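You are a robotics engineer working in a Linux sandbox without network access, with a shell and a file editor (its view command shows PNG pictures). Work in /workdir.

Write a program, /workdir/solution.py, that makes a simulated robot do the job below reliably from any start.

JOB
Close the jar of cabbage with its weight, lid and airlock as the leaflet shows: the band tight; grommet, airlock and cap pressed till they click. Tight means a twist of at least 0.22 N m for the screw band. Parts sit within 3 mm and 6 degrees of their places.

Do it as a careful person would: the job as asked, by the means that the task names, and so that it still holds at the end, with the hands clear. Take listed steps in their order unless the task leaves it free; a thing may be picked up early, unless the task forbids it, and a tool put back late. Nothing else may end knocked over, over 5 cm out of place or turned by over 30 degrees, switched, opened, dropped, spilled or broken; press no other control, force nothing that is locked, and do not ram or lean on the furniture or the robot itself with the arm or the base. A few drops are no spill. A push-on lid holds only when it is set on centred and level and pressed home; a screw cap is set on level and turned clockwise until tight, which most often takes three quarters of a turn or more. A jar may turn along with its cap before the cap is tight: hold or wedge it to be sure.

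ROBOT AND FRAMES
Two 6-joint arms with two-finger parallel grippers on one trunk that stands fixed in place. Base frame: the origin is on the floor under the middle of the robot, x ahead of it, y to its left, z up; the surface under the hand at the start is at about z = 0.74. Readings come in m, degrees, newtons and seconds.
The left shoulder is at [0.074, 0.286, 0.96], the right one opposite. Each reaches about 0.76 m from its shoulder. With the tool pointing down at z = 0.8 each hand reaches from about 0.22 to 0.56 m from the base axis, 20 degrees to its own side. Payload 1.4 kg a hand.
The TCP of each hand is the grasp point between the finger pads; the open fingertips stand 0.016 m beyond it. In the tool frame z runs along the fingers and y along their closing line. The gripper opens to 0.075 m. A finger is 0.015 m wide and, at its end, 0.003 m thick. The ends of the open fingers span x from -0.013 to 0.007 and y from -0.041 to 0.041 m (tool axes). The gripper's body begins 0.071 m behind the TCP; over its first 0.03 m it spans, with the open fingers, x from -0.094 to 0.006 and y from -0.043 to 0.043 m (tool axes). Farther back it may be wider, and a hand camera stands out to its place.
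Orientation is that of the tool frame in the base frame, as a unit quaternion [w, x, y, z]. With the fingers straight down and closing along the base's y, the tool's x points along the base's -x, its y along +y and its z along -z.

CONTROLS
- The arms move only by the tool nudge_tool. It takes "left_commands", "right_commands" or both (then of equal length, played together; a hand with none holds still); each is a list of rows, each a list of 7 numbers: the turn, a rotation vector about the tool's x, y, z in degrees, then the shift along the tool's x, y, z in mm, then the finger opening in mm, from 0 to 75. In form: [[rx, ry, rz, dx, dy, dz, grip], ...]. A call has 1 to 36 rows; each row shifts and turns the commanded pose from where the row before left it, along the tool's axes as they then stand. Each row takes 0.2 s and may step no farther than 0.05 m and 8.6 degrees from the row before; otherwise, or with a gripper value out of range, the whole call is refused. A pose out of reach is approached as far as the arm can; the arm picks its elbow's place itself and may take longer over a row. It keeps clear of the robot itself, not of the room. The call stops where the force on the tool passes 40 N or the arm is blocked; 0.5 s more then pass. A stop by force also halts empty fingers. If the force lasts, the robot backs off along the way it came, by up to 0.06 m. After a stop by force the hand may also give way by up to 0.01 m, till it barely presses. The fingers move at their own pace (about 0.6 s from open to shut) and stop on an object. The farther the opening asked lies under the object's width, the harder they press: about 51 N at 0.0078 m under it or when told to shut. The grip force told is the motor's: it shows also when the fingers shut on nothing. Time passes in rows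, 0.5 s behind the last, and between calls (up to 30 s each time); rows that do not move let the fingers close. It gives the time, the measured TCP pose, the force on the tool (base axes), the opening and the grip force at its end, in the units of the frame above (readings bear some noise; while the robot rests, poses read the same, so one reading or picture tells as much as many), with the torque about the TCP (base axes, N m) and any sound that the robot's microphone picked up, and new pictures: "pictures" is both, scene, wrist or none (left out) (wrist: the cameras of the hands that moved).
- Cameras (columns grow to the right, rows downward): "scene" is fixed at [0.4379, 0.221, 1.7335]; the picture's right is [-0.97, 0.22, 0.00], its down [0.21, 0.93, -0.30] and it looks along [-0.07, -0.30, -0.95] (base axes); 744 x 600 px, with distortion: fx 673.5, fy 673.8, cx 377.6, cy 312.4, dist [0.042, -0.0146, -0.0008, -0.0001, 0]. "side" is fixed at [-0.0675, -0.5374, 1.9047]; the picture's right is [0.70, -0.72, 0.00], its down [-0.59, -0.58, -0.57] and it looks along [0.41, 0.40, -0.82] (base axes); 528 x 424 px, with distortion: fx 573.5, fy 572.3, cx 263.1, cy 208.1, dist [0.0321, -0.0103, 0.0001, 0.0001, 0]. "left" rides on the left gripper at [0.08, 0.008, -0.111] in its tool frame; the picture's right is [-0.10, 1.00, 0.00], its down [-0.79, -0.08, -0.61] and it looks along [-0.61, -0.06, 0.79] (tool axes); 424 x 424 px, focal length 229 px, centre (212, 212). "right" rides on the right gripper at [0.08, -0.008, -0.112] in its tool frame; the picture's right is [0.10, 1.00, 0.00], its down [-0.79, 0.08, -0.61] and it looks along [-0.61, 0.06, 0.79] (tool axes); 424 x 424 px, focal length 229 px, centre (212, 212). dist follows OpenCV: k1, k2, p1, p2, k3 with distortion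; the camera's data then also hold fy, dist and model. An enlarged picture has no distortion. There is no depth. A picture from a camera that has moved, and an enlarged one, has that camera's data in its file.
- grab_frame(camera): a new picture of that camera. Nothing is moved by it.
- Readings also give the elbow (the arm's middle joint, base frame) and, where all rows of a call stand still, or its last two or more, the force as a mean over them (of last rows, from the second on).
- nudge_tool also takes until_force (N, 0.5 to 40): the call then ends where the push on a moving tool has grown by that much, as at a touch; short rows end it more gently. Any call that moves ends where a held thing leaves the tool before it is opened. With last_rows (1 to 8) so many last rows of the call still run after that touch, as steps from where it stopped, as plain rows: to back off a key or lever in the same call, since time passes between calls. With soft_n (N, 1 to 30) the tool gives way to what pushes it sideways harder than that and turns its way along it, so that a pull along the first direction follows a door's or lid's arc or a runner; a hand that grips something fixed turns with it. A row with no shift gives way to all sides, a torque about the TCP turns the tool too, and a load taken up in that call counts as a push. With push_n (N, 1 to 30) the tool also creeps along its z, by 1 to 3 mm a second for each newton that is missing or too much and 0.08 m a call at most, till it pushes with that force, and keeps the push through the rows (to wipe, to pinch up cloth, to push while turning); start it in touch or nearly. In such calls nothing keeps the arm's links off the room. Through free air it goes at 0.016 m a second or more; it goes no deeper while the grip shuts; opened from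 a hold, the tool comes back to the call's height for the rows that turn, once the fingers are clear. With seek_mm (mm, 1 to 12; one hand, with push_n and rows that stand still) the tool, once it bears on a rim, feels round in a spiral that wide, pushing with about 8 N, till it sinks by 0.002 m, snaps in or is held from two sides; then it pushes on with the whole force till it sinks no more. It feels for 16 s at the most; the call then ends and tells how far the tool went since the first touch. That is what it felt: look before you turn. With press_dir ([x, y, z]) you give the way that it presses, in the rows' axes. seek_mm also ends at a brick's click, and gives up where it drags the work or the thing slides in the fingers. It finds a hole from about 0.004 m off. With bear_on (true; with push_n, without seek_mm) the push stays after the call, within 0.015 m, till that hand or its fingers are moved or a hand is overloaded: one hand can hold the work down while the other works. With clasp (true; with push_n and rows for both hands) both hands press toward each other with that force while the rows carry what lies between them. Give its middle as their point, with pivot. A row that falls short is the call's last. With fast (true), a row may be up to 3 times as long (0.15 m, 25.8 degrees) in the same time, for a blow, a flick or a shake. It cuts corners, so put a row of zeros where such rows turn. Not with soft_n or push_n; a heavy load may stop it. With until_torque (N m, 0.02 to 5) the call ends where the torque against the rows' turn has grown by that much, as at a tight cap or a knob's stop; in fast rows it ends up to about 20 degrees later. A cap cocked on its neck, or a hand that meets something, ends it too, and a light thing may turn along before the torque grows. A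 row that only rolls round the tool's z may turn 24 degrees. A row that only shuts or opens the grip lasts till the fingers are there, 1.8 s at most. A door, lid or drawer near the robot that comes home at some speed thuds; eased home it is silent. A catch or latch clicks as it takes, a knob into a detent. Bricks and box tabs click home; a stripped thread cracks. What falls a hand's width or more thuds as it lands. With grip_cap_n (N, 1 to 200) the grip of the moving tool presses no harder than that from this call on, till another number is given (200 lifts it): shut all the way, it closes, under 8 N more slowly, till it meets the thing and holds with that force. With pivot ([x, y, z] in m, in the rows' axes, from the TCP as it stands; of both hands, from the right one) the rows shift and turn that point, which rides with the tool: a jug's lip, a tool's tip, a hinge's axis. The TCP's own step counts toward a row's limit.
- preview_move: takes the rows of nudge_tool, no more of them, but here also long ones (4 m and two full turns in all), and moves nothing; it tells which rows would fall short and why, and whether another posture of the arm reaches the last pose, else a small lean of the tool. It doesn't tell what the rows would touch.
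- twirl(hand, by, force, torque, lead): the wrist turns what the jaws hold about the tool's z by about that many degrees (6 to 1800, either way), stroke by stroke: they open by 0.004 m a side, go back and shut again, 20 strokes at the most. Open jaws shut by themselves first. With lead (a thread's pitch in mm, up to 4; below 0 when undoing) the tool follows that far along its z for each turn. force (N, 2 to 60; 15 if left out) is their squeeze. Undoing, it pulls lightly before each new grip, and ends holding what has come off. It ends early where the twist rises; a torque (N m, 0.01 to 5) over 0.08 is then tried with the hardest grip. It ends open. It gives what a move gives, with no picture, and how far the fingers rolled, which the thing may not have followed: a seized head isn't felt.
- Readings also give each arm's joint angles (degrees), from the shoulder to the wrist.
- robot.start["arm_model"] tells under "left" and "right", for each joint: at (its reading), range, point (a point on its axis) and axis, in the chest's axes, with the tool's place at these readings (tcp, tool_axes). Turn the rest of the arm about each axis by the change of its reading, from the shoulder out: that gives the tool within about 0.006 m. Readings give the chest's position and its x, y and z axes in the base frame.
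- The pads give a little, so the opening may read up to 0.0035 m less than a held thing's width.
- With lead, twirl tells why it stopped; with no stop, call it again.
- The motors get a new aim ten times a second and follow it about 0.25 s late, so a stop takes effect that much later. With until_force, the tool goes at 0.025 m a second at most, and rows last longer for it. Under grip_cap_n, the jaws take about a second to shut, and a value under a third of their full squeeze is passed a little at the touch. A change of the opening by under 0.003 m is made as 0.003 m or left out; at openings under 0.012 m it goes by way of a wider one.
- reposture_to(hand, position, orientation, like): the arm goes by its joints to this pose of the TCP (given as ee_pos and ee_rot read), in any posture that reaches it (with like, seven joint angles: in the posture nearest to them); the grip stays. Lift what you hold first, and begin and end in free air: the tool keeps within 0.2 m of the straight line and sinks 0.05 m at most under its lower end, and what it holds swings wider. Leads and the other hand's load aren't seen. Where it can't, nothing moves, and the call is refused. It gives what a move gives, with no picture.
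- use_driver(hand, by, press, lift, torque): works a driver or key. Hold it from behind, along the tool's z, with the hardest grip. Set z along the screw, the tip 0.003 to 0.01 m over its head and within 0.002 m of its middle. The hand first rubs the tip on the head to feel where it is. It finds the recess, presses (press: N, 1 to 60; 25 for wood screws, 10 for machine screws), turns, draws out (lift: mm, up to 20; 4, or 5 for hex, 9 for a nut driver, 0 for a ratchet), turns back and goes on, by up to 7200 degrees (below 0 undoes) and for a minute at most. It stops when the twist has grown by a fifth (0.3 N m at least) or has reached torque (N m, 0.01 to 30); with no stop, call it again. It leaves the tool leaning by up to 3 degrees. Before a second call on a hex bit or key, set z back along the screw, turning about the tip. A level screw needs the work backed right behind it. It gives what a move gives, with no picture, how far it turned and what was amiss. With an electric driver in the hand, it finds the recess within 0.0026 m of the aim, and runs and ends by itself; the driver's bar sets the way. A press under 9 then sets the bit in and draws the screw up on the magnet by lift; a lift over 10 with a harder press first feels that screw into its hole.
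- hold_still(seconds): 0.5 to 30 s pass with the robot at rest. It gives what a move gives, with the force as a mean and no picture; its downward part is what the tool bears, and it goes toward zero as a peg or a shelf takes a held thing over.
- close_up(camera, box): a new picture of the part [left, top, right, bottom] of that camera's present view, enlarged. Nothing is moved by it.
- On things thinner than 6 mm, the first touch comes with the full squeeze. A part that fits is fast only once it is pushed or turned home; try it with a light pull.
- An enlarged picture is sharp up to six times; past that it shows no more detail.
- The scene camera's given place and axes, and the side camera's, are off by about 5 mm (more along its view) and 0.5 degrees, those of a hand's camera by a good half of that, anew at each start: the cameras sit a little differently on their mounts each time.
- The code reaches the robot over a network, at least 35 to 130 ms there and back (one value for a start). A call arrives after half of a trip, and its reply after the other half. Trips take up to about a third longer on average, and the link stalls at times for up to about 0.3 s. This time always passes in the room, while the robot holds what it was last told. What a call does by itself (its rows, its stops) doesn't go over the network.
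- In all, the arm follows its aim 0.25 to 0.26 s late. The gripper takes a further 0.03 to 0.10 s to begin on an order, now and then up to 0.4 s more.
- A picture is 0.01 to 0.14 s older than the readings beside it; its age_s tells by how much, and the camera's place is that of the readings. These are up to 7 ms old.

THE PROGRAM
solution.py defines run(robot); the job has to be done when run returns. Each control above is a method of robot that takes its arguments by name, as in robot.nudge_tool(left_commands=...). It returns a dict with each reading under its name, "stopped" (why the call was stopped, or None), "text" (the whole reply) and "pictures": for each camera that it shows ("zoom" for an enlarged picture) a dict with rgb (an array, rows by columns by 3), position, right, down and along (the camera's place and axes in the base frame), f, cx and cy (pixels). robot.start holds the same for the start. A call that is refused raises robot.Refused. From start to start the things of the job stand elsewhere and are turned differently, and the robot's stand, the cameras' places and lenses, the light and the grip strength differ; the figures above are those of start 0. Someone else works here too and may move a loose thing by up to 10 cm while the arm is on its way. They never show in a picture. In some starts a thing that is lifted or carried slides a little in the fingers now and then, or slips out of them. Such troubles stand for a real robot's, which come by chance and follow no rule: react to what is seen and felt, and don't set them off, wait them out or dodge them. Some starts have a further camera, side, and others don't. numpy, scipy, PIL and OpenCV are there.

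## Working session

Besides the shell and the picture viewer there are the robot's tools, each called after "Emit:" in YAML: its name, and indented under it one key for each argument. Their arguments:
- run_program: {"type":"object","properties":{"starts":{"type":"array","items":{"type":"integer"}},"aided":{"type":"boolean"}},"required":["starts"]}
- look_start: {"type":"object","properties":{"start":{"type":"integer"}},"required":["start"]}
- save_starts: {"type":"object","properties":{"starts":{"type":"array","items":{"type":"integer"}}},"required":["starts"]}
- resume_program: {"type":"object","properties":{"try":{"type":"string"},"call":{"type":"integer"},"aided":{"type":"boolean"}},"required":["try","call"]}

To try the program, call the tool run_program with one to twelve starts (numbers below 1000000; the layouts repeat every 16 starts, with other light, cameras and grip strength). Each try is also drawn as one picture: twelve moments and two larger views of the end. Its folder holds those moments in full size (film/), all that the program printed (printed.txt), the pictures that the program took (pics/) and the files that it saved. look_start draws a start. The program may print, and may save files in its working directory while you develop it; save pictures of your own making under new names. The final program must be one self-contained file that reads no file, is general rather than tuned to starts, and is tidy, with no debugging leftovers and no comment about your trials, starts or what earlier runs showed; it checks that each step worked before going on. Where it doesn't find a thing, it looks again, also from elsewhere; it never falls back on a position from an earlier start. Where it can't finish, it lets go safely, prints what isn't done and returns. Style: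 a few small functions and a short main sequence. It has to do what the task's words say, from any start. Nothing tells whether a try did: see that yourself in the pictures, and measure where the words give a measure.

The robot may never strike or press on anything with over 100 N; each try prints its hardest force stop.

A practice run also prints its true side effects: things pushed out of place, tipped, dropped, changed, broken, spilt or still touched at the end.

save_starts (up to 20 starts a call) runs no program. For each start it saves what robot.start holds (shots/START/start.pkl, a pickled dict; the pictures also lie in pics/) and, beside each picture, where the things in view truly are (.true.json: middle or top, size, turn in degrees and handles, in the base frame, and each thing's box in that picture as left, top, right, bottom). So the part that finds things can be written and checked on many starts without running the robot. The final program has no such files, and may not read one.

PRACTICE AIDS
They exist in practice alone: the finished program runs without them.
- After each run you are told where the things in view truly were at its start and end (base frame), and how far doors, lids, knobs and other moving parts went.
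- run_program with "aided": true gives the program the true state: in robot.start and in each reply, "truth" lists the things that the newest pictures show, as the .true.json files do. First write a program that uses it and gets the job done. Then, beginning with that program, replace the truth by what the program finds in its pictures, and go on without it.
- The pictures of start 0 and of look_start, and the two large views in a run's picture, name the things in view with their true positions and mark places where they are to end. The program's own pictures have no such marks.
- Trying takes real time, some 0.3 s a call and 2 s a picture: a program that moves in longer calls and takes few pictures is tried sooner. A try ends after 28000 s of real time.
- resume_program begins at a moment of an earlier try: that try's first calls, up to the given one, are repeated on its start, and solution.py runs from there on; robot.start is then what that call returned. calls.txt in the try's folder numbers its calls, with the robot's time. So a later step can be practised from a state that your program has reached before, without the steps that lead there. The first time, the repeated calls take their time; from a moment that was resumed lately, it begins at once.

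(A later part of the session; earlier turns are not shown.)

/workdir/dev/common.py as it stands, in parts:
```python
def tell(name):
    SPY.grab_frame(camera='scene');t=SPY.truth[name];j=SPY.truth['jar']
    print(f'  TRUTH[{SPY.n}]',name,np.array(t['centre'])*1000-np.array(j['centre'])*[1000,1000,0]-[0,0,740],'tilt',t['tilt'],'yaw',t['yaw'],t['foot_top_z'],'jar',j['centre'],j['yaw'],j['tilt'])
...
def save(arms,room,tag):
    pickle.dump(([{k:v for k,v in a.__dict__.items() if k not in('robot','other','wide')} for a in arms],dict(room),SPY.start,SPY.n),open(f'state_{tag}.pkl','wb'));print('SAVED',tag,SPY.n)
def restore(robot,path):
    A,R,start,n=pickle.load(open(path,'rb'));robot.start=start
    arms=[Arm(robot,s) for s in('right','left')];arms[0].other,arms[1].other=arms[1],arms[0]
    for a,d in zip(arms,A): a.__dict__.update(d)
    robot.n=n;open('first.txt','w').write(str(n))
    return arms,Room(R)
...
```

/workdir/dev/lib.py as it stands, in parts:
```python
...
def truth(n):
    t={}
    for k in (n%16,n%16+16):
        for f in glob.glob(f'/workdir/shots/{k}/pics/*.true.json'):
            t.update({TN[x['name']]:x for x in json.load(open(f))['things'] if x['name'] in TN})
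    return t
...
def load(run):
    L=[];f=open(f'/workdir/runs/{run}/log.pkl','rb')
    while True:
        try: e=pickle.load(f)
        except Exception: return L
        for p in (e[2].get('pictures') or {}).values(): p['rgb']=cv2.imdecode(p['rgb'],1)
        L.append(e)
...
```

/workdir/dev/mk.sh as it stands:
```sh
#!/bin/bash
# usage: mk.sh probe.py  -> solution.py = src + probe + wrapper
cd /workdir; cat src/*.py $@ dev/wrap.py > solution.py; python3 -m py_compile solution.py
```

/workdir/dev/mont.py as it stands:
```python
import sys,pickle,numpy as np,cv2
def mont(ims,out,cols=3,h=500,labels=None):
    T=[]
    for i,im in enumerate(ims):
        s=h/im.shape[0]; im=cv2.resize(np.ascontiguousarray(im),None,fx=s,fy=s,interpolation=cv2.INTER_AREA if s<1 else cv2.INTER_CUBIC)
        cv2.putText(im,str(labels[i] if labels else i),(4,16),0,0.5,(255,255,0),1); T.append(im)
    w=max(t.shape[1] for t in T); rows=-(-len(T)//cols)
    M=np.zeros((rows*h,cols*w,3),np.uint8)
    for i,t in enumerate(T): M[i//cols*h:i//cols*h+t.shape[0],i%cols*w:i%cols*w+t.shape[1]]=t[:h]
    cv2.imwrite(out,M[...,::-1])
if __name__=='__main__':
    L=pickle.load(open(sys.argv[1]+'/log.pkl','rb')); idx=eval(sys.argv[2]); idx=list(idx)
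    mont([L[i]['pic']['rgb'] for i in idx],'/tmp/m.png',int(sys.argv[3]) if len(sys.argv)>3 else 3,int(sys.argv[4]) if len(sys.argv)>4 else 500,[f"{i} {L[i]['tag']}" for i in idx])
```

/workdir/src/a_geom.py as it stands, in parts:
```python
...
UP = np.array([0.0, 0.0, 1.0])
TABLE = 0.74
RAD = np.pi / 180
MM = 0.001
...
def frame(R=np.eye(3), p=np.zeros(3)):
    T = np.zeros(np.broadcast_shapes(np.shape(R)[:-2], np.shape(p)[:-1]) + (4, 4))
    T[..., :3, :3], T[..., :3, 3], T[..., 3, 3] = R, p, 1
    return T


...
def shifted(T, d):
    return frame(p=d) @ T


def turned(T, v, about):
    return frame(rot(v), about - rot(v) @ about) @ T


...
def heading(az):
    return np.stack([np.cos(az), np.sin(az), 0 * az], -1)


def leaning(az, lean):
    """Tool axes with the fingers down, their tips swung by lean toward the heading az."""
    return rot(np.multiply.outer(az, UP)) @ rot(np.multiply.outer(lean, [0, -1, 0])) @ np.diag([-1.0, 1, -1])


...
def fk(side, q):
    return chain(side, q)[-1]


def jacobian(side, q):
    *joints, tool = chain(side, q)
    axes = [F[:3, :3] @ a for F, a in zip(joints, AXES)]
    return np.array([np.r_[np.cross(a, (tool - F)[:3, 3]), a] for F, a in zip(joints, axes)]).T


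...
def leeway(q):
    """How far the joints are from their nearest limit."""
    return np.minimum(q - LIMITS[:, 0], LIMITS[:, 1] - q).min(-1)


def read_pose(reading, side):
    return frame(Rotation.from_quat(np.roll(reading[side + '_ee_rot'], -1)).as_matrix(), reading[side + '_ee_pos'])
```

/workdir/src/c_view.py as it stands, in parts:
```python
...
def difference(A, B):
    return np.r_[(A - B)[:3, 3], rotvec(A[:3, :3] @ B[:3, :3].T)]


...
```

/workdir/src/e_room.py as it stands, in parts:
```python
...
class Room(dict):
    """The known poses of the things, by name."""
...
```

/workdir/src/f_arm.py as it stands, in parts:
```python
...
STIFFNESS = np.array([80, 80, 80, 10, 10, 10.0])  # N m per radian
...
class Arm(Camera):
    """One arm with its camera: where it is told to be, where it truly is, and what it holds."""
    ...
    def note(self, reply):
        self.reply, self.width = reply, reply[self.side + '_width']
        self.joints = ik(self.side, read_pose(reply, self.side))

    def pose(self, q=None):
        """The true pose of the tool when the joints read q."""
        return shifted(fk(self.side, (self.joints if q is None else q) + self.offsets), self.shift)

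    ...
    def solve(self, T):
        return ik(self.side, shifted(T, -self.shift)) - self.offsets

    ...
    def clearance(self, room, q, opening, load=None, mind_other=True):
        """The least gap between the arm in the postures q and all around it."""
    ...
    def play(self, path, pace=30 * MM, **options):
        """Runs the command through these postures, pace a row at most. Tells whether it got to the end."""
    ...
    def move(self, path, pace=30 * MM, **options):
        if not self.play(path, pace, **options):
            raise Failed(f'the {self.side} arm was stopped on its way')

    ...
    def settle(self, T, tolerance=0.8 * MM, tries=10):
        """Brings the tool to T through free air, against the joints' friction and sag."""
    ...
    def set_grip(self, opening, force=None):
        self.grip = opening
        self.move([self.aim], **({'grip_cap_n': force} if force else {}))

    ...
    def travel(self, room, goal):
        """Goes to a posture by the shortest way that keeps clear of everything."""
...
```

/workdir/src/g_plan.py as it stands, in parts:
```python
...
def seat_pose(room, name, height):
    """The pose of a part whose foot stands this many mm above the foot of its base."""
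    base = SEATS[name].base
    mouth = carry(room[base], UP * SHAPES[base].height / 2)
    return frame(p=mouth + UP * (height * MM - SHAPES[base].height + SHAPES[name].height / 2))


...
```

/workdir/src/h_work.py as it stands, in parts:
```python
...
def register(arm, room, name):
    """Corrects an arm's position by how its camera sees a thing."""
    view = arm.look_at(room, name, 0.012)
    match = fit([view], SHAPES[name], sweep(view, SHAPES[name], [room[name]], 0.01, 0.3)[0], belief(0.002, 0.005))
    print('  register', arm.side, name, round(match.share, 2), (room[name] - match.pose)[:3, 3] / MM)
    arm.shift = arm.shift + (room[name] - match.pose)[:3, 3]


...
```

View /workdir/start0/pics/000_scene.png

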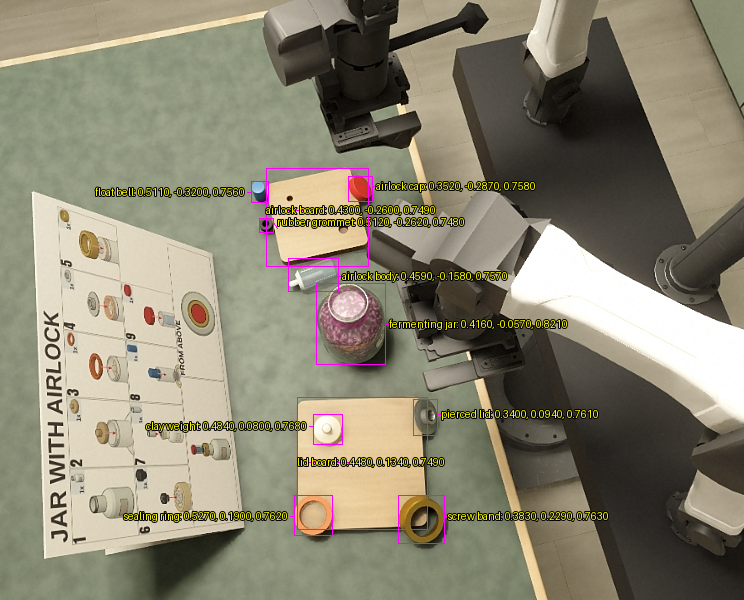

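```bash
cd /workdir && ls runs/016_start10 runs/016_start10/film && cat runs/016_start10/out.txt | tail -30; python3 - <<'E'
exec(open('dev/lib.py').read())
L=load('016_start10')
print(L[-2][2]['text'])
print(L[-1][2]['truth'])
E
```

```text
runs/016_start10:
calls.txt
film
film.png
first.txt
log.pkl
out.txt
pics
printed.txt
solution.py
state_s0.pkl
state_s1.pkl
state_s2.pkl
state_s3.pkl
state_s4.pkl

runs/016_start10/film:
00_247s.png
01_277s.png
02_311s.png
03_332s.png
04_338s.png
05_349s.png
06_365s.png
07_369s.png
08_382s.png
09_386s.png
10_405s.png
11_407s.png
15 [-0.32  1.26 -0.04  0.02 -0.19  0.62] [ 1.2   0.2   4.5  -0.12  0.05  0.06] 0.0585 19
  TRUTH[284] band [  0.   0. 164.] tilt 0 yaw 78.0 [0.894, 0.915] jar [0.491, 0.033, 0.821] 24.0 0
-15 [-0.43  0.96 -0.95 -0.02  0.02  0.87] [-2.    0.8   1.7  -0.13  0.02  0.06] 0.0585 19
  TRUTH[286] band [  0.   0. 164.] tilt 0 yaw 49.0 [0.894, 0.915] jar [0.491, 0.033, 0.821] 24.0 0
SAVED s1 286
  TRUTH[295] band [  0.   0. 164.] tilt 0 yaw 48.0 [0.894, 0.915] jar [0.491, 0.033, 0.821] 24.0 0
45 [-0.06  0.96 -0.94 -0.02 -0.    0.62] [ 1.4  -0.8   5.5  -0.06  0.02  0.02] 0.0581 19
  TRUTH[297] band [  0.   0. 164.] tilt 0 yaw 19.0 [0.893, 0.914] jar [0.491, 0.033, 0.821] 24.0 0
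15 [-0.35  0.67 -0.64 -0.22 -0.06  0.84] [-1.3   0.7   2.1  -0.06  0.16  0.05] 0.0581 19
  TRUTH[299] band [  0.   0. 163.] tilt 0 yaw -11.0 [0.893, 0.914] jar [0.491, 0.033, 0.821] 24.0 0
-15 [-1.2   0.39 -0.28 -0.25 -0.23  0.99] [-1.    0.9   1.8  -0.07  0.29  0.04] 0.0581 19
  TRUTH[301] band [ -1.   0. 163.] tilt 0 yaw -41.0 [0.893, 0.914] jar [0.491, 0.033, 0.821] 24.0 0
SAVED s2 301
  TRUTH[307] band [  0.   0. 163.] tilt 0 yaw -41.0 [0.893, 0.914] jar [0.491, 0.033, 0.821] 24.0 0
45 [-1.3   0.48 -1.14 -0.04 -0.11  0.62] [ 1.3  -0.4   5.6  -0.04  0.07  0.04] 0.0581 19
  TRUTH[309] band [  0.   0. 163.] tilt 0 yaw -70.0 [0.892, 0.913] jar [0.491, 0.033, 0.821] 24.0 0
15 [-0.65  1.17 -0.15 -0.09  0.01  0.95] [-0.2   1.    2.8   0.    0.16  0.1 ] 0.0581 19
  TRUTH[311] band [  0.   0. 162.] tilt 0 yaw -100.0 [0.892, 0.913] jar [0.491, 0.033, 0.821] 24.0 0
-15 [-0.99  0.61 -0.26 -0.17 -0.03  0.71] [-0.5   0.    3.3  -0.09  0.21  0.04] 0.0581 19
  TRUTH[313] band [  0.   0. 162.] tilt 0 yaw -130.0 [0.892, 0.913] jar [0.491, 0.033, 0.821] 24.0 0
SAVED s3 313
  TRUTH[327] band [  0.   0. 162.] tilt 0 yaw -130.0 [0.892, 0.913] jar [0.491, 0.033, 0.821] 24.0 0
45 [-0.79  0.87 -1.27  0.05  0.    0.88] [ 1.   -1.    5.8  -0.1   0.09  0.03] 0.0585 19
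  TRUTH[329] band [  0.   0. 162.] tilt 0 yaw -159.0 [0.891, 0.912] jar [0.491, 0.033, 0.821] 24.0 0
15 [-0.98  0.39 -0.44 -0.12 -0.1   0.86] [ 1.8   0.9   3.2  -0.13  0.21  0.03] 0.0585 19
  TRUTH[331] band [  0.   0. 161.] tilt 0 yaw 171.0 [0.891, 0.912] jar [0.491, 0.033, 0.821] 24.0 0
-15 [-1.02  0.03 -0.57 -0.17 -0.06  0.55] [-4.    2.    2.8  -0.12 -0.12  0.06] 0.0585 19
  TRUTH[333] band [  0.   0. 161.] tilt 0 yaw 141.0 [0.891, 0.912] jar [0.491, 0.033, 0.821] 24.0 0
SAVED s4 333
calls 333 cpu 1
clock: 406.5
left_ee_pos: [0.4941, 0.0308, 0.897]
left_ee_rot: [0.146, 0.622, 0.763, -0.097]
left_force: [-4.0, 2.0, 2.8]
left_ft_torque: [-0.12, -0.12, 0.06]
left_width: 0.0585
left_grip_force: 20.6
left_joint angles: [31.0, 50.6, 0.0, 50.4, 63.6, 76.7, -45.6]
left_elbow: [0.2521, 0.185, 1.1272]
right_ee_pos: [0.1062, -0.5604, 1.0878]
right_ee_rot: [0.2, 0.619, 0.741, -0.169]
right_force: [0.8, 0.2, -0.5]
right_ft_torque: [0.02, 0.03, 0.01]
right_width: 0.0751
right_grip_force: 0.0
right_joint angles: [-79.8, -15.3, 0.0, 95.0, 69.9, 90.2, -0.1]
right_elbow: [0.051, -0.2509, 1.215]
left joints allow a turn about the tool's z of: [70.0, -170.0]
chest position: [-0.0, -0.0, 0.9601]
chest axes: [[1.0, 0.0, 0.0001], [0.0, 1.0, 0.0], [-0.0001, 0.0, 1.0]]
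[{'name': 'fermenting jar', 'centre': [0.491, 0.033, 0.821], 'size': [0.096, 0.096, 0.162], 'yaw': 24.0, 'tilt': 0, 'foot_top_z': [0.74, 0.902]}, {'name': 'clay weight', 'centre': [0.49, 0.034, 0.888], 'size': [0.042, 0.042, 0.021], 'yaw': -97.0, 'tilt': 0, 'foot_top_z': [0.878, 0.899]}, {'name': 'sealing ring', 'centre': [0.491, 0.033, 0.901], 'size': [0.052, 0.052, 0.009], 'yaw': -179.0, 'tilt': 0, 'foot_top_z': [0.897, 0.906]}, {'name': 'pierced lid', 'centre': [0.491, 0.034, 0.909], 'size': [0.052, 0.052, 0.016], 'yaw': -86.0, 'tilt': 0, 'foot_top_z': [0.901, 0.917]}, {'name': 'float bell', 'centre': [0.434, -0.144, 0.774], 'size': [0.022, 0.022, 0.032], 'yaw': 45.0, 'tilt': 0, 'foot_top_z': [0.758, 0.79]}, {'name': 'screw band', 'centre': [0.491, 0.033, 0.901], 'size': [0.06, 0.06, 0.021], 'yaw': 141.0, 'tilt': 0, 'foot_top_z': [0.891, 0.912]}, {'name': 'rubber grommet', 'centre': [0.394, -0.124, 0.758], 'size': [0.021, 0.02, 0.017], 'yaw': -90.0, 'tilt': 0, 'foot_top_z': [0.75, 0.767]}, {'name': 'airlock body', 'centre': [0.493, -0.259, 0.757], 'size': [0.034, 0.034, 0.074], 'yaw': -99.0, 'tilt': 90, 'foot_top_z': [0.74, 0.774]}, {'name': 'airlock cap', 'centre': [0.372, -0.19, 0.764], 'size': [0.041, 0.041, 0.012], 'yaw': 33.0, 'tilt': 0, 'foot_top_z': [0.758, 0.77]}, {'name': 'lid board', 'centre': [0.434, 0.213, 0.749], 'size': [0.18, 0.18, 0.018], 'yaw': -84.0, 'tilt': 0, 'foot_top_z': [0.74, 0.758]}, {'name': 'airlock board', 'centre': [0.43, -0.16, 0.749], 'size': [0.14, 0.14, 0.018], 'yaw': -90.0, 'tilt': 0, 'foot_top_z': [0.74, 0.758]}, {'name': 'airlock leaflet', 'centre': [0.729, -0.04, 0.873], 'size': [0.42, 0.193, 0.265], 'yaw': -86.0, 'tilt': 0, 'foot_top_z': [0.74, 1.005]}]
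```

```bash
cd /workdir && cat > dev/p8.py <<'E'
def ft(arm): return np.r_[arm.reply[arm.side+'_force'],arm.reply[arm.side+'_ft_torque']]
def run(robot):
    arms,room=restore(robot,'/workdir/runs/016_start10/state_s4.pkl');arm=arms[1];name='band'
    c=seat_pose(room,name,150)[:3,3];T0=arm.pose()
    A=np.arange(-150,151,5);q=arm.solve(np.array([turned(T0,UP*a*RAD,c) for a in A]));ok=(leeway(q)>6*RAD)&(arm.clearance(room,q,.075)>0);print(A[ok])
    lo,hi=A[ok].min()+5,A[ok].max()-10;now=0;y0=24
    for stroke in range(3):
        z=arm.pose()[2,3];T0[2,3]=z
        arm.move([arm.joints]);arm.set_grip(.075)
        arm.move([arm.solve(turned(T0,UP*a*RAD,c)) for a in np.linspace(now,hi,20)]);arm.settle(turned(T0,UP*hi*RAD,c));arm.set_grip(0,40);tell(name)
        save(arms,room,f's{stroke}')
        for a in np.arange(hi-5,lo-1,-5):
            S=turned(T0,UP*a*RAD,c);S[2,3]=arm.pose()[2,3];q=arm.solve(S)
            ok=arm.play([q+jacobian(arm.side,q)[:3].T@(-4*UP)/STIFFNESS],pictures='none');now=a;print(a,ok,difference(arm.pose(),S)/np.repeat([MM,RAD],3),ft(arm),arm.width,[l for l in arm.reply['text'].split('\n') if not l.startswith(('left','right','chest','clock'))]);tell(name)
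            if abs(SPY.truth['jar']['yaw']-y0)>6 or abs(difference(arm.pose(),S)[5])>12*RAD: save(arms,room,'tight');return
E
dev/mk.sh dev/common.py dev/p8.py
```

```text
(no output)
```

Emit:
resume_program:
  try: "016_start10"
  call: 333
  aided: true

```text
start 10: the program ran to its end; ended at 436 s after 46 calls; force stops 0; side effects: kraut band is still touched; picture: runs/017_start10/film.png
truly, at the start (base frame, m): fermenting jar middle [0.491, 0.033, 0.821], turned 24.0 degrees; clay weight middle [0.485, 0.172, 0.768], turned -84.0 degrees; sealing ring middle [0.454, 0.286, 0.762], turned -164.0 degrees; pierced lid middle [0.393, 0.163, 0.766], turned -84.0 degrees; float bell middle [0.434, -0.144, 0.774], turned 45.0 degrees; screw band middle [0.384, 0.254, 0.768], turned -84.0 degrees; rubber grommet middle [0.394, -0.124, 0.758], turned -90.0 degrees; airlock body middle [0.493, -0.259, 0.757], turned -99.0 degrees; airlock cap middle [0.372, -0.19, 0.764], turned 33.0 degrees; airlock board middle [0.43, -0.16, 0.749], turned -90.0 degrees; lid board middle [0.434, 0.213, 0.749], turned -84.0 degrees
truly, at the end (base frame, m): fermenting jar middle [0.49, 0.031, 0.821], turned 14.0 degrees; clay weight middle [0.49, 0.032, 0.888], turned -106.0 degrees; pierced lid middle [0.491, 0.032, 0.909], turned -96.0 degrees; float bell middle [0.434, -0.144, 0.774], turned 45.0 degrees; screw band middle [0.49, 0.031, 0.9], turned 68.0 degrees; rubber grommet middle [0.394, -0.124, 0.758], turned -90.0 degrees; airlock body middle [0.493, -0.259, 0.757], turned -99.0 degrees; airlock cap middle [0.372, -0.19, 0.764], turned 33.0 degrees; lid board middle [0.434, 0.213, 0.749], turned -84.0 degrees; airlock board middle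 [0.43, -0.16, 0.749], turned -90.0 degrees; airlock leaflet middle [0.729, -0.04, 0.873], turned -86.0 degrees
```

```bash
cd /workdir && cut -c1-220 runs/017_start10/out.txt; cat runs/017_start10/printed.txt | tail
```

```text
[-30 -25 -20 -15 -10  -5   0   5  10  15  20  25  30  35  40  45  50  55  60  65  70  75  80  85  90  95 100 105 110]
  TRUTH[349] band [  0.   0. 161.] tilt 0 yaw 141.0 [0.891, 0.912] jar [0.491, 0.033, 0.821] 24.0 0
SAVED s0 349
95 True [-1.06  2.03 -0.94  0.38 -0.02  0.22] [-0.9   0.    3.6   0.15  0.04  0.05] 0.0588 []
  TRUTH[351] band [  0.   0. 161.] tilt 0 yaw 136.0 [0.891, 0.912] jar [0.491, 0.033, 0.821] 24.0 0
90 True [-0.89  2.13 -0.06  0.39 -0.23  0.73] [ 1.2  -0.2   6.1  -0.25 -0.15  0.01] 0.0588 []
  TRUTH[353] band [  0.   0. 161.] tilt 0 yaw 132.0 [0.891, 0.912] jar [0.491, 0.033, 0.821] 24.0 0
85 True [-1.33  1.41  0.13  0.35  0.21  0.7 ] [ 3.   -2.3   7.8   0.2   0.1   0.05] 0.0588 []
  TRUTH[355] band [  0.   0. 161.] tilt 0 yaw 127.0 [0.89, 0.911] jar [0.491, 0.033, 0.821] 24.0 0
80 True [-0.89  1.93 -0.45  0.33  0.04  0.77] [-0.8   1.4   2.4  -0.11 -0.03  0.04] 0.0588 []
  TRUTH[357] band [  0.   0. 161.] tilt 0 yaw 122.0 [0.89, 0.911] jar [0.491, 0.033, 0.821] 24.0 0
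75 True [-1.36  1.27  0.24  0.3  -0.05  0.86] [ 2.2  -3.7   6.1   0.11  0.07  0.06] 0.0588 []
  TRUTH[359] band [  0.   0. 161.] tilt 0 yaw 117.0 [0.89, 0.911] jar [0.491, 0.033, 0.821] 24.0 0
70 True [-1.02  1.4  -0.27  0.33  0.27  0.83] [ 1.5   1.    7.3  -0.21 -0.04  0.  ] 0.0588 []
  TRUTH[361] band [  0.   0. 161.] tilt 0 yaw 112.0 [0.89, 0.911] jar [0.491, 0.033, 0.821] 24.0 0
65 True [-0.81  1.78 -0.04  0.21  0.    0.76] [ 2.4  -0.9   6.2  -0.02  0.02  0.1 ] 0.0588 []
  TRUTH[363] band [  0.   0. 161.] tilt 0 yaw 107.0 [0.89, 0.911] jar [0.491, 0.033, 0.821] 24.0 0
60 True [-0.79  1.67 -0.17  0.25  0.04  0.6 ] [ 1.1   0.6   4.8  -0.1  -0.06  0.04] 0.0588 []
  TRUTH[365] band [  0.   0. 161.] tilt 0 yaw 102.0 [0.89, 0.911] jar [0.491, 0.033, 0.821] 24.0 0
55 True [-0.85  1.37  0.04  0.16 -0.07  0.96] [ 1.6   0.2   7.1  -0.01  0.05  0.06] 0.0588 []
  TRUTH[367] band [  0.   0. 161.] tilt 0 yaw 97.0 [0.89, 0.911] jar [0.491, 0.033, 0.821] 24.0 0
50 True [-0.81  1.6  -0.28  0.29 -0.03  0.97] [-2.    1.6   1.7   0.01  0.    0.  ] 0.0588 []
  TRUTH[369] band [  0.   0. 161.] tilt 0 yaw 92.0 [0.89, 0.911] jar [0.491, 0.033, 0.821] 24.0 0
45 True [-0.28  1.94  0.04  0.16 -0.11  0.85] [ 1.9  -0.3   4.1  -0.07  0.01  0.05] 0.0588 []
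  TRUTH[371] band [  0.   0. 161.] tilt 0 yaw 87.0 [0.89, 0.911] jar [0.491, 0.033, 0.821] 24.0 0
40 True [-0.13  2.01 -0.28  0.24  0.09  0.71] [-0.2   1.4   3.   -0.04  0.    0.05] 0.0588 []
  TRUTH[373] band [  0.   0. 160.] tilt 0 yaw 82.0 [0.89, 0.911] jar [0.491, 0.033, 0.821] 24.0 0
35 True [-0.95  0.85  0.42  0.16 -0.24  1.64] [ 0.2  -0.7   3.9  -0.05  0.07  0.21] 0.0588 []
  TRUTH[375] band [  0.   0. 160.] tilt 0 yaw 78.0 [0.89, 0.911] jar [0.491, 0.033, 0.821] 24.0 0
30 True [-0.69  0.95  0.03 -0.   -0.26  1.6 ] [ 1.   -0.9   3.3  -0.01 -0.06  0.22] 0.0588 []
  TRUTH[377] band [  0.   0. 160.] tilt 0 yaw 73.0 [0.89, 0.911] jar [0.491, 0.032, 0.821] 19.0 0
25 True [-0.63  0.57 -0.27 -0.2  -0.29  1.57] [-1.2   1.    2.9  -0.01  0.02  0.18] 0.0588 []
  TRUTH[379] band [  0.   0. 160.] tilt 0 yaw 68.0 [0.89, 0.911] jar [0.49, 0.031, 0.821] 14.0 0
SAVED tight 379
calls 379 cpu 1
```

```bash
cd /workdir
cat > dev/p9.py <<'E'
def ft(arm): return np.r_[arm.reply[arm.side+'_force'],arm.reply[arm.side+'_ft_torque']]
def extra(arm): return [l for l in arm.reply['text'].split('\n') if not l.startswith(('left','right','chest','clock'))]
def run(robot):
    arms,room=restore(robot,'/workdir/runs/017_start10/state_tight.pkl');arm=arms[1];h=arms[0];name='band'
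    room[name]=seat_pose(room,name,150)
    c=room[name][:3,3];T0=arm.pose()
    arm.move([arm.joints]);arm.set_grip(.075);arm.load=None
    az,lean=(v.ravel() for v in np.meshgrid(np.arange(-120,121,10)*RAD,np.arange(55,81,5)*RAD))
    H=frame(leaning(az,lean),c*[1,1,0]-heading(az)*.010+UP*(TABLE+np.interp(lean/RAD,[55,75],[.134,.140]))[:,None])
    q=h.solve(H);cl=h.clearance(room,q,.075,mind_other=False);ok=(leeway(q)>5*RAD)&(cl>0)
    A=np.arange(-150,151,5);qa=arm.solve(np.array([turned(T0,UP*a*RAD,c) for a in A]));oka=(leeway(qa)>6*RAD)&(arm.clearance(room,qa,.075,mind_other=False)>0)
    keep=h.joints;best=[]
    for i in np.flatnonzero(ok):
        h.joints=q[i];g=oka&(arm.clearance(Room(),qa,.075)>-.015);best.append((g.sum(),cl[i],i,g));print(round(az[i]/RAD),round(lean[i]/RAD),round(cl[i]/MM,1),q[i]/RAD,A[g])
    h.joints=keep
    n,_,i,g=max(best,key=lambda b:b[0]+b[1]/MM)
    hi=A[g].max()-5
    arm.move([arm.solve(turned(T0,UP*a*RAD,c)) for a in np.linspace(0,hi,20)]);arm.settle(turned(T0,UP*hi*RAD,c))
    h.grip=.075;h.travel(room,h.solve(shifted(H[i],-heading(az[i])*.06)));register(h,room,'jar');h.settle(shifted(H[i],-heading(az[i])*.03));h.settle(H[i]);h.set_grip(0,40);print('hold',h.width);tell(name)
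    arm.set_grip(0,50);SPY.grab_frame(camera='scene');save(arms,room,'held');y0=h.pose()
    for a in hi-np.cumsum([1]*12+[2]*10):
        S=turned(T0,UP*a*RAD,c);q=arm.solve(S)
        ok=arm.play([q]);print(a-hi,ok,difference(arm.pose(),S)/np.repeat([MM,RAD],3),ft(arm),ft(h),difference(read_pose(arm.reply,h.side),fk(h.side,h.joints))[5]/RAD,extra(arm));tell(name)
        if not ok or extra(arm): break
E
dev/mk.sh dev/common.py dev/p9.py
```

```text
(no output)
```

Emit:
resume_program:
  try: "017_start10"
  call: 379
  aided: true

```text
start 10: the program ran to its end; ended at 438 s after 2 calls; force stops 0; side effects: none; picture: runs/018_start10/film.png
truly, at the start (base frame, m): fermenting jar middle [0.491, 0.033, 0.821], turned 24.0 degrees; clay weight middle [0.485, 0.172, 0.768], turned -84.0 degrees; sealing ring middle [0.454, 0.286, 0.762], turned -164.0 degrees; pierced lid middle [0.393, 0.163, 0.766], turned -84.0 degrees; float bell middle [0.434, -0.144, 0.774], turned 45.0 degrees; screw band middle [0.384, 0.254, 0.768], turned -84.0 degrees; rubber grommet middle [0.394, -0.124, 0.758], turned -90.0 degrees; airlock body middle [0.493, -0.259, 0.757], turned -99.0 degrees; airlock cap middle [0.372, -0.19, 0.764], turned 33.0 degrees; airlock board middle [0.43, -0.16, 0.749], turned -90.0 degrees; lid board middle [0.434, 0.213, 0.749], turned -84.0 degrees
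truly, at the end (base frame, m): fermenting jar middle [0.49, 0.031, 0.821], turned 14.0 degrees; clay weight middle [0.49, 0.032, 0.888], turned -106.0 degrees; pierced lid middle [0.491, 0.032, 0.909], turned -96.0 degrees; float bell middle [0.434, -0.144, 0.774], turned 45.0 degrees; screw band middle [0.49, 0.031, 0.9], turned 68.0 degrees; rubber grommet middle [0.394, -0.124, 0.758], turned -90.0 degrees; airlock body middle [0.493, -0.259, 0.757], turned -99.0 degrees; airlock cap middle [0.372, -0.19, 0.764], turned 33.0 degrees; lid board middle [0.434, 0.213, 0.749], turned -84.0 degrees; airlock board middle [0.43, -0.16, 0.749], turned -90.0 degrees; airlock leaflet middle [0.729, -0.04, 0.873], turned -86.0 degrees
```

```bash
cd /workdir && cut -c1-220 runs/018_start10/out.txt
```

```text
-30 55 5.9 [ 49.75  58.7   49.11  58.62 -53.15  72.74] []
-20 55 5.9 [ 49.09  48.5   69.46  35.8  -49.3   56.65] []
-10 55 5.9 [ 47.98  42.17  82.49  19.06 -43.32  42.92] []
0 55 5.9 [ 46.39  37.87  91.56   6.93 -35.68  31.51] []
10 55 5.9 [ 44.35  34.9   97.9   -1.52 -26.82  21.91] []
20 55 5.9 [ 41.94  32.96 102.05  -6.94 -17.1   13.54] []
30 55 5.9 [ 39.26  31.92 104.26  -9.77  -6.84   5.89] []
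40 55 5.9 [ 36.46  31.75 104.63 -10.24   3.63  -1.48] []
50 55 5.9 [ 33.71  32.44 103.16  -8.37  14.01  -8.97] []
60 55 5.9 [ 31.18  34.01  99.81  -4.03  23.98 -17.  ] []
70 55 5.9 [ 28.98  36.54  94.39   3.13  33.23 -26.04] []
80 55 5.9 [ 27.2   40.25  86.52  13.69  41.41 -36.65] []
90 55 5.9 [ 25.9   45.64  75.3   28.46  48.11 -49.4 ] []
100 55 5.9 [ 25.06  53.89  58.64  48.53  52.87 -64.6 ] []
110 55 5.9 [ 24.67  71.43  23.8   79.62  55.25 -81.67] []
-30 60 6.1 [ 50.95  57.94  52.62  54.82 -58.22  72.51] []
-20 60 6.1 [ 50.29  47.45  73.93  29.05 -53.98  54.66] []
-10 60 6.1 [ 49.11  41.17  87.33  10.69 -47.32  40.28] []
0 60 6.1 [ 47.39  37.    96.55  -2.16 -38.89  29.  ] []
10 60 6.1 [ 45.16  34.11 102.98 -10.88 -29.19  19.93] []
20 60 6.1 [ 42.48  32.21 107.2  -16.39 -18.6   12.25] []
30 60 6.1 [ 39.49  31.18 109.46 -19.25  -7.47   5.35] []
40 60 6.1 [ 36.36  31.01 109.84 -19.72   3.89  -1.25] []
50 60 6.1 [ 33.29  31.69 108.34 -17.84  15.16  -7.98] []
60 60 6.1 [ 30.47  33.24 104.92 -13.44  26.   -15.28] []
70 60 6.1 [ 28.04  35.71  99.42  -6.1   36.1  -23.71] []
80 60 6.1 [ 26.11  39.3   91.44   4.95  45.09 -33.99] []
90 60 6.1 [ 24.72  44.59  79.97  20.91  52.54 -47.03] []
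100 60 6.1 [ 23.85  52.95  62.63  43.39  57.83 -63.53] []
110 60 6.1 [ 23.48  70.73  27.16  77.68  60.34 -82.92] []
-30 65 6.5 [ 52.07  57.44  55.9   50.68 -63.27  71.84] []
-20 65 6.5 [ 51.4   46.73  78.27  21.3  -58.55  51.72] []
-10 65 6.5 [ 50.17  40.71  91.84   1.43 -51.13  36.79] []
0 65 6.5 [ 48.34  36.78 101.04 -11.84 -41.89  25.9 ] []
10 65 6.5 [ 45.93  34.03 107.47 -20.58 -31.39  17.57] []
20 65 6.5 [ 43.01  32.19 111.73 -26.03 -20.    10.75] []
30 65 6.5 [ 39.72  31.19 114.02 -28.84  -8.05   4.73] []
40 65 6.5 [ 36.26  31.02 114.41 -29.3    4.14  -0.99] []
50 65 6.5 [ 32.88  31.69 112.88 -27.45  16.23  -6.83] []
60 65 6.5 [ 29.79  33.19 109.42 -23.12  27.88 -13.26] []
70 65 6.5 [ 27.16  35.56 103.91 -15.81  38.78 -20.88] []
80 65 6.5 [ 25.09  38.95  95.94  -4.56  48.58 -30.59] []
90 65 6.5 [ 23.62  43.96  84.43  12.35  56.82 -43.7 ] []
100 65 6.5 [ 22.73  52.26  66.51  37.51  62.75 -61.71] []
110 65 6.5 [ 22.39  70.94  28.91  76.75  65.41 -84.34] []
-30 70 6.7 [ 53.07  57.07  59.21  45.75 -68.3   70.4 ] []
-20 70 6.7 [ 52.42  46.37  82.6   11.97 -62.93  47.4 ] []
-10 70 6.7 [ 51.15  40.86  95.99  -9.01 -54.67  32.24] []
0 70 6.7 [ 49.22  37.28 104.98 -22.19 -44.62  22.15] []
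10 70 6.7 [ 46.65  34.71 111.33 -30.64 -33.36  14.85] []
20 70 6.7 [ 43.5   32.94 115.59 -35.86 -21.24   9.06] []
30 70 6.7 [ 39.93  31.97 117.91 -38.54  -8.56   4.04] []
40 70 6.7 [ 36.17  31.81 118.3  -38.98   4.36  -0.69] []
50 70 6.7 [ 32.5   32.46 116.76 -37.22  17.18  -5.55] []
60 70 6.7 [ 29.15  33.91 113.28 -33.07  29.56 -10.96] []
70 70 6.7 [ 26.34  36.14 107.8  -26.05  41.2  -17.53] []
80 70 6.7 [ 24.15  39.27  99.99 -15.03  51.78 -26.3 ] []
90 70 6.7 [ 22.62  43.8   88.73   2.32  60.86 -39.07] []
100 70 6.7 [ 21.72  51.72  70.52  30.26  67.57 -58.7 ] []
110 70 6.7 [ 21.4   71.91  29.3   76.82  70.46 -86.05] []
-30 75 6.8 [ 53.97  56.67  62.98  39.08 -73.26  67.54] []
-20 75 6.8 [ 53.32  46.46  87.01   0.16 -67.01  41.02] []
-10 75 6.8 [ 52.02  41.77  99.69 -20.88 -57.8   26.42] []
0 75 6.8 [ 50.02  38.57 108.27 -33.25 -46.98  17.7 ] []
10 75 6.8 [ 47.3   36.17 114.49 -41.03 -35.06  11.76] []
20 75 6.8 [ 43.95  34.47 118.75 -45.84 -22.31   7.19] []
30 75 6.8 [ 40.12  33.52 121.09 -48.32  -9.     3.28] []
40 75 6.8 [ 36.09  33.36 121.48 -48.73   4.55  -0.37] []
50 75 6.8 [ 32.14  34.   119.92 -47.09  18.    -4.13] []
60 75 6.8 [ 28.57  35.4  116.43 -43.27  31.01  -8.37] []
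70 75 6.8 [ 25.59  37.52 111.02 -36.81  43.29 -13.65] []
80 75 6.8 [ 23.3   40.37 103.48 -26.59  54.59 -21.01] []
90 75 6.8 [ 21.72  44.28  92.84  -9.79  64.54 -32.69] []
100 75 6.8 [ 20.82  51.3   75.01  20.48  72.24 -53.6 ] []
110 75 6.8 [ 20.53  73.93  27.78  78.48  75.49 -88.37] []
-30 80 6.9 [ 54.73  56.09  68.16  28.05 -78.08  61.46] []
-20 80 6.9 [ 54.1   47.56  91.4  -15.57 -70.55  31.61] []
-10 80 6.9 [ 52.79  43.84 102.73 -34.59 -60.38  19.16] []
0 80 6.9 [ 50.72  40.96 110.8  -45.21 -48.89  12.58] []
10 80 6.9 [ 47.88  38.67 116.88 -51.94 -36.43   8.33] []
20 80 6.9 [ 44.35  37.04 121.14 -56.17 -23.18   5.15] []
30 80 6.9 [ 40.3   36.12 123.5  -58.4   -9.36   2.47] []
40 80 6.9 [ 36.01  35.97 123.9  -58.77   4.7   -0.03] []
50 80 6.9 [ 31.83  36.58 122.32 -57.29  18.66  -2.6 ] []
60 80 6.9 [ 28.06  37.93 118.82 -53.9   32.17  -5.53] []
70 80 6.9 [ 24.93  39.97 113.47 -48.27  44.98  -9.26] []
80 80 6.9 [ 22.55  42.61 106.25 -39.5   56.88 -14.67] []
90 80 6.9 [ 20.94  45.9   96.55 -24.81  67.65 -24.03] []
100 80 6.9 [ 20.04  51.24  80.48   5.51  76.56 -44.58] []
Traceback (most recent call last):
  File "solution.py", line 1173, in run
    try: _main(SPY)
         ~~~~~^^^^^
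  File "solution.py", line 1138, in run
    hi=A[g].max()-5
       ~~~~~~~~^^
ValueError: zero-size array to reduction operation maximum which has no identity
calls 381 cpu 1
```

```bash
cd /workdir && cat >> dev/lib.py <<'E'
def state(path):
    A,R,start,n=pickle.load(open(path,'rb'))
    class Rb: pass
    r=Rb();r.start=start
    arms=[Arm(r,s) for s in('right','left')];arms[0].other,arms[1].other=arms[1],arms[0]
    for a,d in zip(arms,A): a.__dict__.update(d)
    return arms,Room(R)
E
python3 - <<'E'
exec(open('dev/lib.py').read())
arms,room=state('runs/017_start10/state_tight.pkl');arm=arms[1];h=arms[0];name='band'
room[name]=seat_pose(room,name,150);c=room[name][:3,3];T0=arm.pose()
print(np.linalg.inv(room[name])@T0, np.arctan2(T0[1,2],T0[0,2])/RAD)
az,lean=(v.ravel() for v in np.meshgrid(np.arange(-30,121,20)*RAD,np.arange(55,81,10)*RAD))
H=frame(leaning(az,lean),c*[1,1,0]-heading(az)*.010+UP*(TABLE+np.interp(lean/RAD,[55,75],[.134,.140]))[:,None])
q=h.solve(H);cl=h.clearance(room,q,.075,mind_other=False);ok=(leeway(q)>5*RAD)&(cl>0)
A=np.arange(-150,151,15);qa=arm.solve(np.array([turned(T0,UP*a*RAD,c) for a in A]));oka=(leeway(qa)>6*RAD)&(arm.clearance(room,qa,.075,mind_other=False)>0)
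print(A[oka])
for i in np.flatnonzero(ok):
    h.joints=q[i];h.grip=.055;print(round(az[i]/RAD),round(lean[i]/RAD),np.round(arm.clearance(Room(),qa[oka],.075)/MM+25))
E
```

```text
[[-0.63  0.73  0.25 -0.  ]
 [ 0.68  0.68 -0.27  0.  ]
 [-0.36  0.   -0.93 -0.01]
 [ 0.    0.    0.    1.  ]] -46.920324841410135
[-45 -30 -15   0  15  30  45  60  75]
-30 55 [-34. -37. -33. -35. -40. -39. -39. -38. -48.]
-10 55 [-37. -33. -37. -31. -28. -37. -36. -26. -32.]
10 55 [-31. -36. -35. -36. -34. -26. -32. -39. -27.]
30 55 [-38. -34. -35. -36. -33. -37. -28. -29. -40.]
50 55 [-34. -39. -36. -33. -37. -33. -37. -31. -28.]
70 55 [-36. -38. -39. -38. -31. -36. -35. -36. -34.]
90 55 [-31. -36. -43. -38. -38. -34. -35. -36. -33.]
110 55 [-41. -33. -34. -39. -34. -39. -36. -33. -37.]
-30 65 [-24. -26. -24. -27. -54. -34. -22. -25. -34.]
-10 65 [-24. -21. -27. -23. -20. -47. -44. -20. -23.]
10 65 [-26. -24. -22. -26. -25. -23. -37. -52. -23.]
30 65 [-29. -28. -23. -23. -24. -26. -24. -27. -54.]
50 65 [-32. -28. -28. -23. -24. -21. -27. -23. -20.]
70 65 [-25. -30. -32. -28. -26. -24. -22. -26. -25.]
90 65 [-27. -27. -27. -32. -29. -28. -23. -23. -24.]
110 65 [-26. -27. -28. -24. -32. -28. -28. -23. -24.]
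-30 75 [-10. -12. -14. -24. -45. -30. -16. -12. -11.]
-10 75 [-18. -12. -11. -11. -17. -40. -37. -17. -12.]
10 75 [-18. -19. -14. -12. -11. -17. -33. -44. -21.]
30 75 [-20. -17. -21. -17. -10. -12. -14. -24. -45.]
50 75 [-20. -21. -22. -21. -18. -12. -11. -11. -17.]
70 75 [-18. -21. -20. -19. -18. -19. -14. -12. -11.]
90 75 [-21. -17. -20. -20. -20. -17. -21. -17. -10.]
110 75 [-21. -20. -21. -22. -20. -21. -22. -21. -18.]
```

```bash
cd /workdir && cat > dev/p9.py <<'E'
def ft(arm): return np.r_[arm.reply[arm.side+'_force'],arm.reply[arm.side+'_ft_torque']]
def extra(arm): return [l for l in arm.reply['text'].split('\n') if not l.startswith(('left','right','chest','clock'))]
def run(robot):
    arms,room=restore(robot,'/workdir/runs/017_start10/state_tight.pkl');arm=arms[1];h=arms[0];name='band'
    room[name]=seat_pose(room,name,150)
    c=room[name][:3,3];T0=arm.pose();q0=arm.joints
    arm.move([arm.joints])
    for F in (8,12,16,20,23,26,30):
        q=q0+jacobian(arm.side,q0)[:3].T@(-F*UP)/STIFFNESS
        ok=arm.play([q,q,q],10*MM);print('FF',F,ok,(q-q0)/RAD,difference(fk(arm.side,q),fk(arm.side,q0))/np.repeat([MM,RAD],3),difference(arm.pose(),T0)/np.repeat([MM,RAD],3),ft(arm),extra(arm));tell(name)
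        if not ok: break
    arm.play([q0],10*MM)
    for F in (6,12,20):
        d=(-UP@arm.pose()[:3,:3]).tolist()
        r=robot.nudge_tool(left_commands=[[0,0,0,0,0,0,0]]*20,push_n=F,press_dir=d);arm.note(r)
        print('push',F,r['clock'],difference(arm.pose(),T0)/np.repeat([MM,RAD],3),ft(arm),extra(arm));tell(name)
        r=robot.hold_still(seconds=1);arm.note(r);print('  after',ft(arm))
        if SPY.truth['jar']['tilt']>1: break
E
dev/mk.sh dev/common.py dev/p9.py
```

```text
(no output)
```

Emit:
resume_program:
  try: "017_start10"
  call: 379
  aided: true

```text
start 10: the program ran to its end; ended at 471 s after 25 calls; force stops 0; side effects: kraut jar is still touched; kraut band is still touched; picture: runs/019_start10/film.png
truly, at the start (base frame, m): fermenting jar middle [0.491, 0.033, 0.821], turned 24.0 degrees; clay weight middle [0.485, 0.172, 0.768], turned -84.0 degrees; sealing ring middle [0.454, 0.286, 0.762], turned -164.0 degrees; pierced lid middle [0.393, 0.163, 0.766], turned -84.0 degrees; float bell middle [0.434, -0.144, 0.774], turned 45.0 degrees; screw band middle [0.384, 0.254, 0.768], turned -84.0 degrees; rubber grommet middle [0.394, -0.124, 0.758], turned -90.0 degrees; airlock body middle [0.493, -0.259, 0.757], turned -99.0 degrees; airlock cap middle [0.372, -0.19, 0.764], turned 33.0 degrees; airlock board middle [0.43, -0.16, 0.749], turned -90.0 degrees; lid board middle [0.434, 0.213, 0.749], turned -84.0 degrees
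truly, at the end (base frame, m): fermenting jar middle [0.49, 0.031, 0.821], turned 14.0 degrees; clay weight middle [0.49, 0.032, 0.888], turned -106.0 degrees; pierced lid middle [0.49, 0.032, 0.909], turned -96.0 degrees; float bell middle [0.434, -0.144, 0.774], turned 45.0 degrees; screw band middle [0.49, 0.031, 0.9], turned 68.0 degrees; rubber grommet middle [0.394, -0.124, 0.758], turned -90.0 degrees; airlock body middle [0.493, -0.259, 0.757], turned -99.0 degrees; airlock cap middle [0.372, -0.19, 0.764], turned 33.0 degrees; lid board middle [0.434, 0.213, 0.749], turned -84.0 degrees; airlock board middle [0.43, -0.16, 0.749], turned -90.0 degrees; airlock leaflet middle [0.729, -0.04, 0.873], turned -86.0 degrees
```

```bash
cd /workdir && cut -c1-520 runs/019_start10/out.txt
```

```text
FF 8 True [ 0.    2.8   1.7   2.03 -0.04 -0.08] [-17.41  10.61 -32.86   3.4    5.58   0.07] [-0.23 -0.38 -0.79 -0.21 -0.17 -0.06] [ 0.8  -0.8   8.5  -0.03  0.06  0.04] []
  TRUTH[382] band [  0.   0. 160.] tilt 0 yaw 68.0 [0.89, 0.911] jar [0.49, 0.031, 0.821] 14.0 0
FF 12 True [ 0.    4.2   2.55  3.04 -0.06 -0.13] [-26.84  16.36 -48.2    5.1    8.38   0.11] [-1.34 -0.77 -1.6   0.01 -0.03 -0.15] [ 0.6   0.4  12.4   0.03 -0.02  0.  ] []
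  TRUTH[384] band [  0.   0. 160.] tilt 0 yaw 68.0 [0.89, 0.911] jar [0.49, 0.031, 0.821] 14.0 0
FF 16 True [ 0.    5.6   3.4   4.06 -0.08 -0.17] [-36.72  22.4  -62.78   6.8   11.17   0.14] [-1.53  0.13 -2.39 -0.    0.25 -0.03] [ 0.2   0.6  15.5  -0.02 -0.01  0.  ] []
  TRUTH[386] band [  0.   0. 160.] tilt 0 yaw 68.0 [0.89, 0.911] jar [0.49, 0.031, 0.821] 14.0 0
FF 20 True [ 0.    7.    4.25  5.07 -0.1  -0.21] [-46.99  28.67 -76.6    8.5   13.95   0.18] [-2.35  0.34 -3.28 -0.05  0.4  -0.06] [-0.5  -1.   19.   -0.06  0.03 -0.01] []
  TRUTH[388] band [  0.   0. 160.] tilt 0 yaw 68.0 [0.89, 0.911] jar [0.49, 0.031, 0.821] 14.0 0
FF 23 True [ 0.    8.05  4.88  5.84 -0.12 -0.24] [-54.93  33.53 -86.45   9.78  16.05   0.22] [-3.18  0.66 -6.28  0.05  0.61 -0.08] [-0.1   0.4  19.6  -0.07  0.   -0.08] []
  TRUTH[390] band [  0.   0. 160.] tilt 0 yaw 68.0 [0.89, 0.911] jar [0.49, 0.031, 0.821] 14.0 0
FF 26 True [ 0.    9.1   5.52  6.6  -0.13 -0.27] [-63.06  38.51 -95.86  11.06  18.14   0.25] [ -5.1    2.85 -26.33   1.29   2.08  -0.06] [ 2.5  -0.5  18.7   0.09  0.04  0.01] []
  TRUTH[392] band [  0.   0. 160.] tilt 0 yaw 68.0 [0.89, 0.911] jar [0.49, 0.031, 0.821] 14.0 0
FF 30 True [ 0.   10.5   6.37  7.61 -0.15 -0.32] [ -74.16   45.3  -107.7    12.77   20.92    0.29] [ -6.1    2.75 -27.53   1.44   2.4   -0.03] [ 0.9  -0.5  22.5  -0.24 -0.35  0.  ] []
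  TRUTH[394] band [  0.   0. 160.] tilt 0 yaw 68.0 [0.89, 0.911] jar [0.49, 0.031, 0.821] 14.0 0
push 6 456.9 [ -1.92   1.65 -21.18   0.15   0.3   -0.02] [ 2.8  -2.3   6.7   0.28  0.54  0.  ] []
  TRUTH[397] band [ -1.   0. 161.] tilt 1 yaw 68.0 [0.89, 0.912] jar [0.489, 0.032, 0.821] 14.0 1
  after [ 2.5  -2.5   4.6   0.28  0.47  0.  ]
push 12 463.1 [ -1.3    0.99 -22.31  -0.9   -0.72   0.13] [ 0.4  -0.1  10.3   0.33  0.79 -0.02] []
  TRUTH[400] band [  0.   0. 161.] tilt 0 yaw 68.0 [0.89, 0.912] jar [0.489, 0.032, 0.821] 14.0 0
  after [-0.3   1.5  10.2   0.16  0.52 -0.05]
push 20 469.4 [  0.53   0.44 -24.03  -1.99  -1.64   0.06] [-3.5   1.5  19.2   0.16  0.39 -0.02] []
  TRUTH[403] band [  0.   0. 160.] tilt 0 yaw 68.0 [0.89, 0.911] jar [0.49, 0.031, 0.821] 14.0 0
  after [-3.4   2.8  18.1   0.17  0.34 -0.03]
calls 404 cpu 0
```

```bash
cd /workdir && cat dev/p2.py; for r in 007_start0 007_start16 008_start0; do echo $r; ls runs/$r; cut -c1-250 runs/$r/printed.txt | tail -50; done
```

```text
import pickle,contextlib
np.set_printoptions(precision=3,suppress=True,linewidth=200)
class A:
    def __init__(s,robot,side):
        s.r=robot;s.side=side;s.last=robot.start;s.q=ik(side,read_pose(s.last,side));s.log=[]
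    def go(s,q,grip=0,tag='',step=0.035,**kw):
        n=1
        while True:
            T=fk(s.side,s.q+np.linspace(0,1,n+1)[:,None]*(q-s.q));D=np.linalg.inv(T[:-1])@T[1:]
            rows=np.c_[rotvec(D[:,:3,:3])/RAD,D[:,:3,3]/MM,np.full(n,grip)]
            if norm(rows[:,:3]).max()<7 and norm(rows[:,3:6]).max()<step*1000: break
            n+=1
        for i in range(0,n,36): s.last=s.r.nudge_tool(**{s.side+'_commands':rows[i:i+36].tolist()},**kw)
        s.q=q;s.rec(tag)
    def rec(s,tag):
        s.m=ik(s.side,read_pose(s.last,s.side));s.w=np.r_[s.last[s.side+'_force'],s.last[s.side+'_ft_torque']]
        s.log.append((tag,s.q,s.m,s.w,s.last['text'][:3000] if s.last['stopped'] else None))

KP=np.array([80,80,80,10,10,10.])
def run(robot):
 with open('out.txt','w') as f, contextlib.redirect_stdout(f):
  for (side,sg),lean in zip(SIDES.items(),(35,50)):
    a=A(robot,side)
    T=frame(leaning(20*sg*RAD,lean*RAD),[0.55,0.46*sg,0.95]);a.go(ik(side,T),tag='big')
    T=shifted(T,[0,0,-0.17]);a.go(ik(side,T),tag='big')
    for i in range(22):
        T=shifted(T,[0,0,-0.004]);a.go(ik(side,T),tag='down')
        if (fk(side,a.m)-T)[2,3]>0.011: break
    q0=a.m.copy();J=jacobian(side,q0);print(q0/RAD)
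    for F in (2,4,8,12,16,20,24,28,32,36,40,44,30,15,0):
        a.go(q0+J[:3].T@(-F*UP)/KP,tag='F')
        print(F,a.q/RAD,(a.m-q0)/RAD,(fk(side,a.m)-fk(side,q0))[:3,3]*1000,a.w,a.last['stopped'])
        if a.last['stopped'] or 'short' in a.last['text']: print(a.last['text'][:700]);break
    a.go(a.q+ik(side,shifted(fk(side,a.m),[0,0,0.15]))-a.m,tag='big');print((a.q-a.m)/RAD)
007_start0
calls.txt
film
film.png
log.pkl
pics
printed.txt
solution.py
007_start16
calls.txt
film
film.png
log.pkl
pics
printed.txt
solution.py
008_start0
calls.txt
film
film.png
out.txt
pics
printed.txt
solution.py
```

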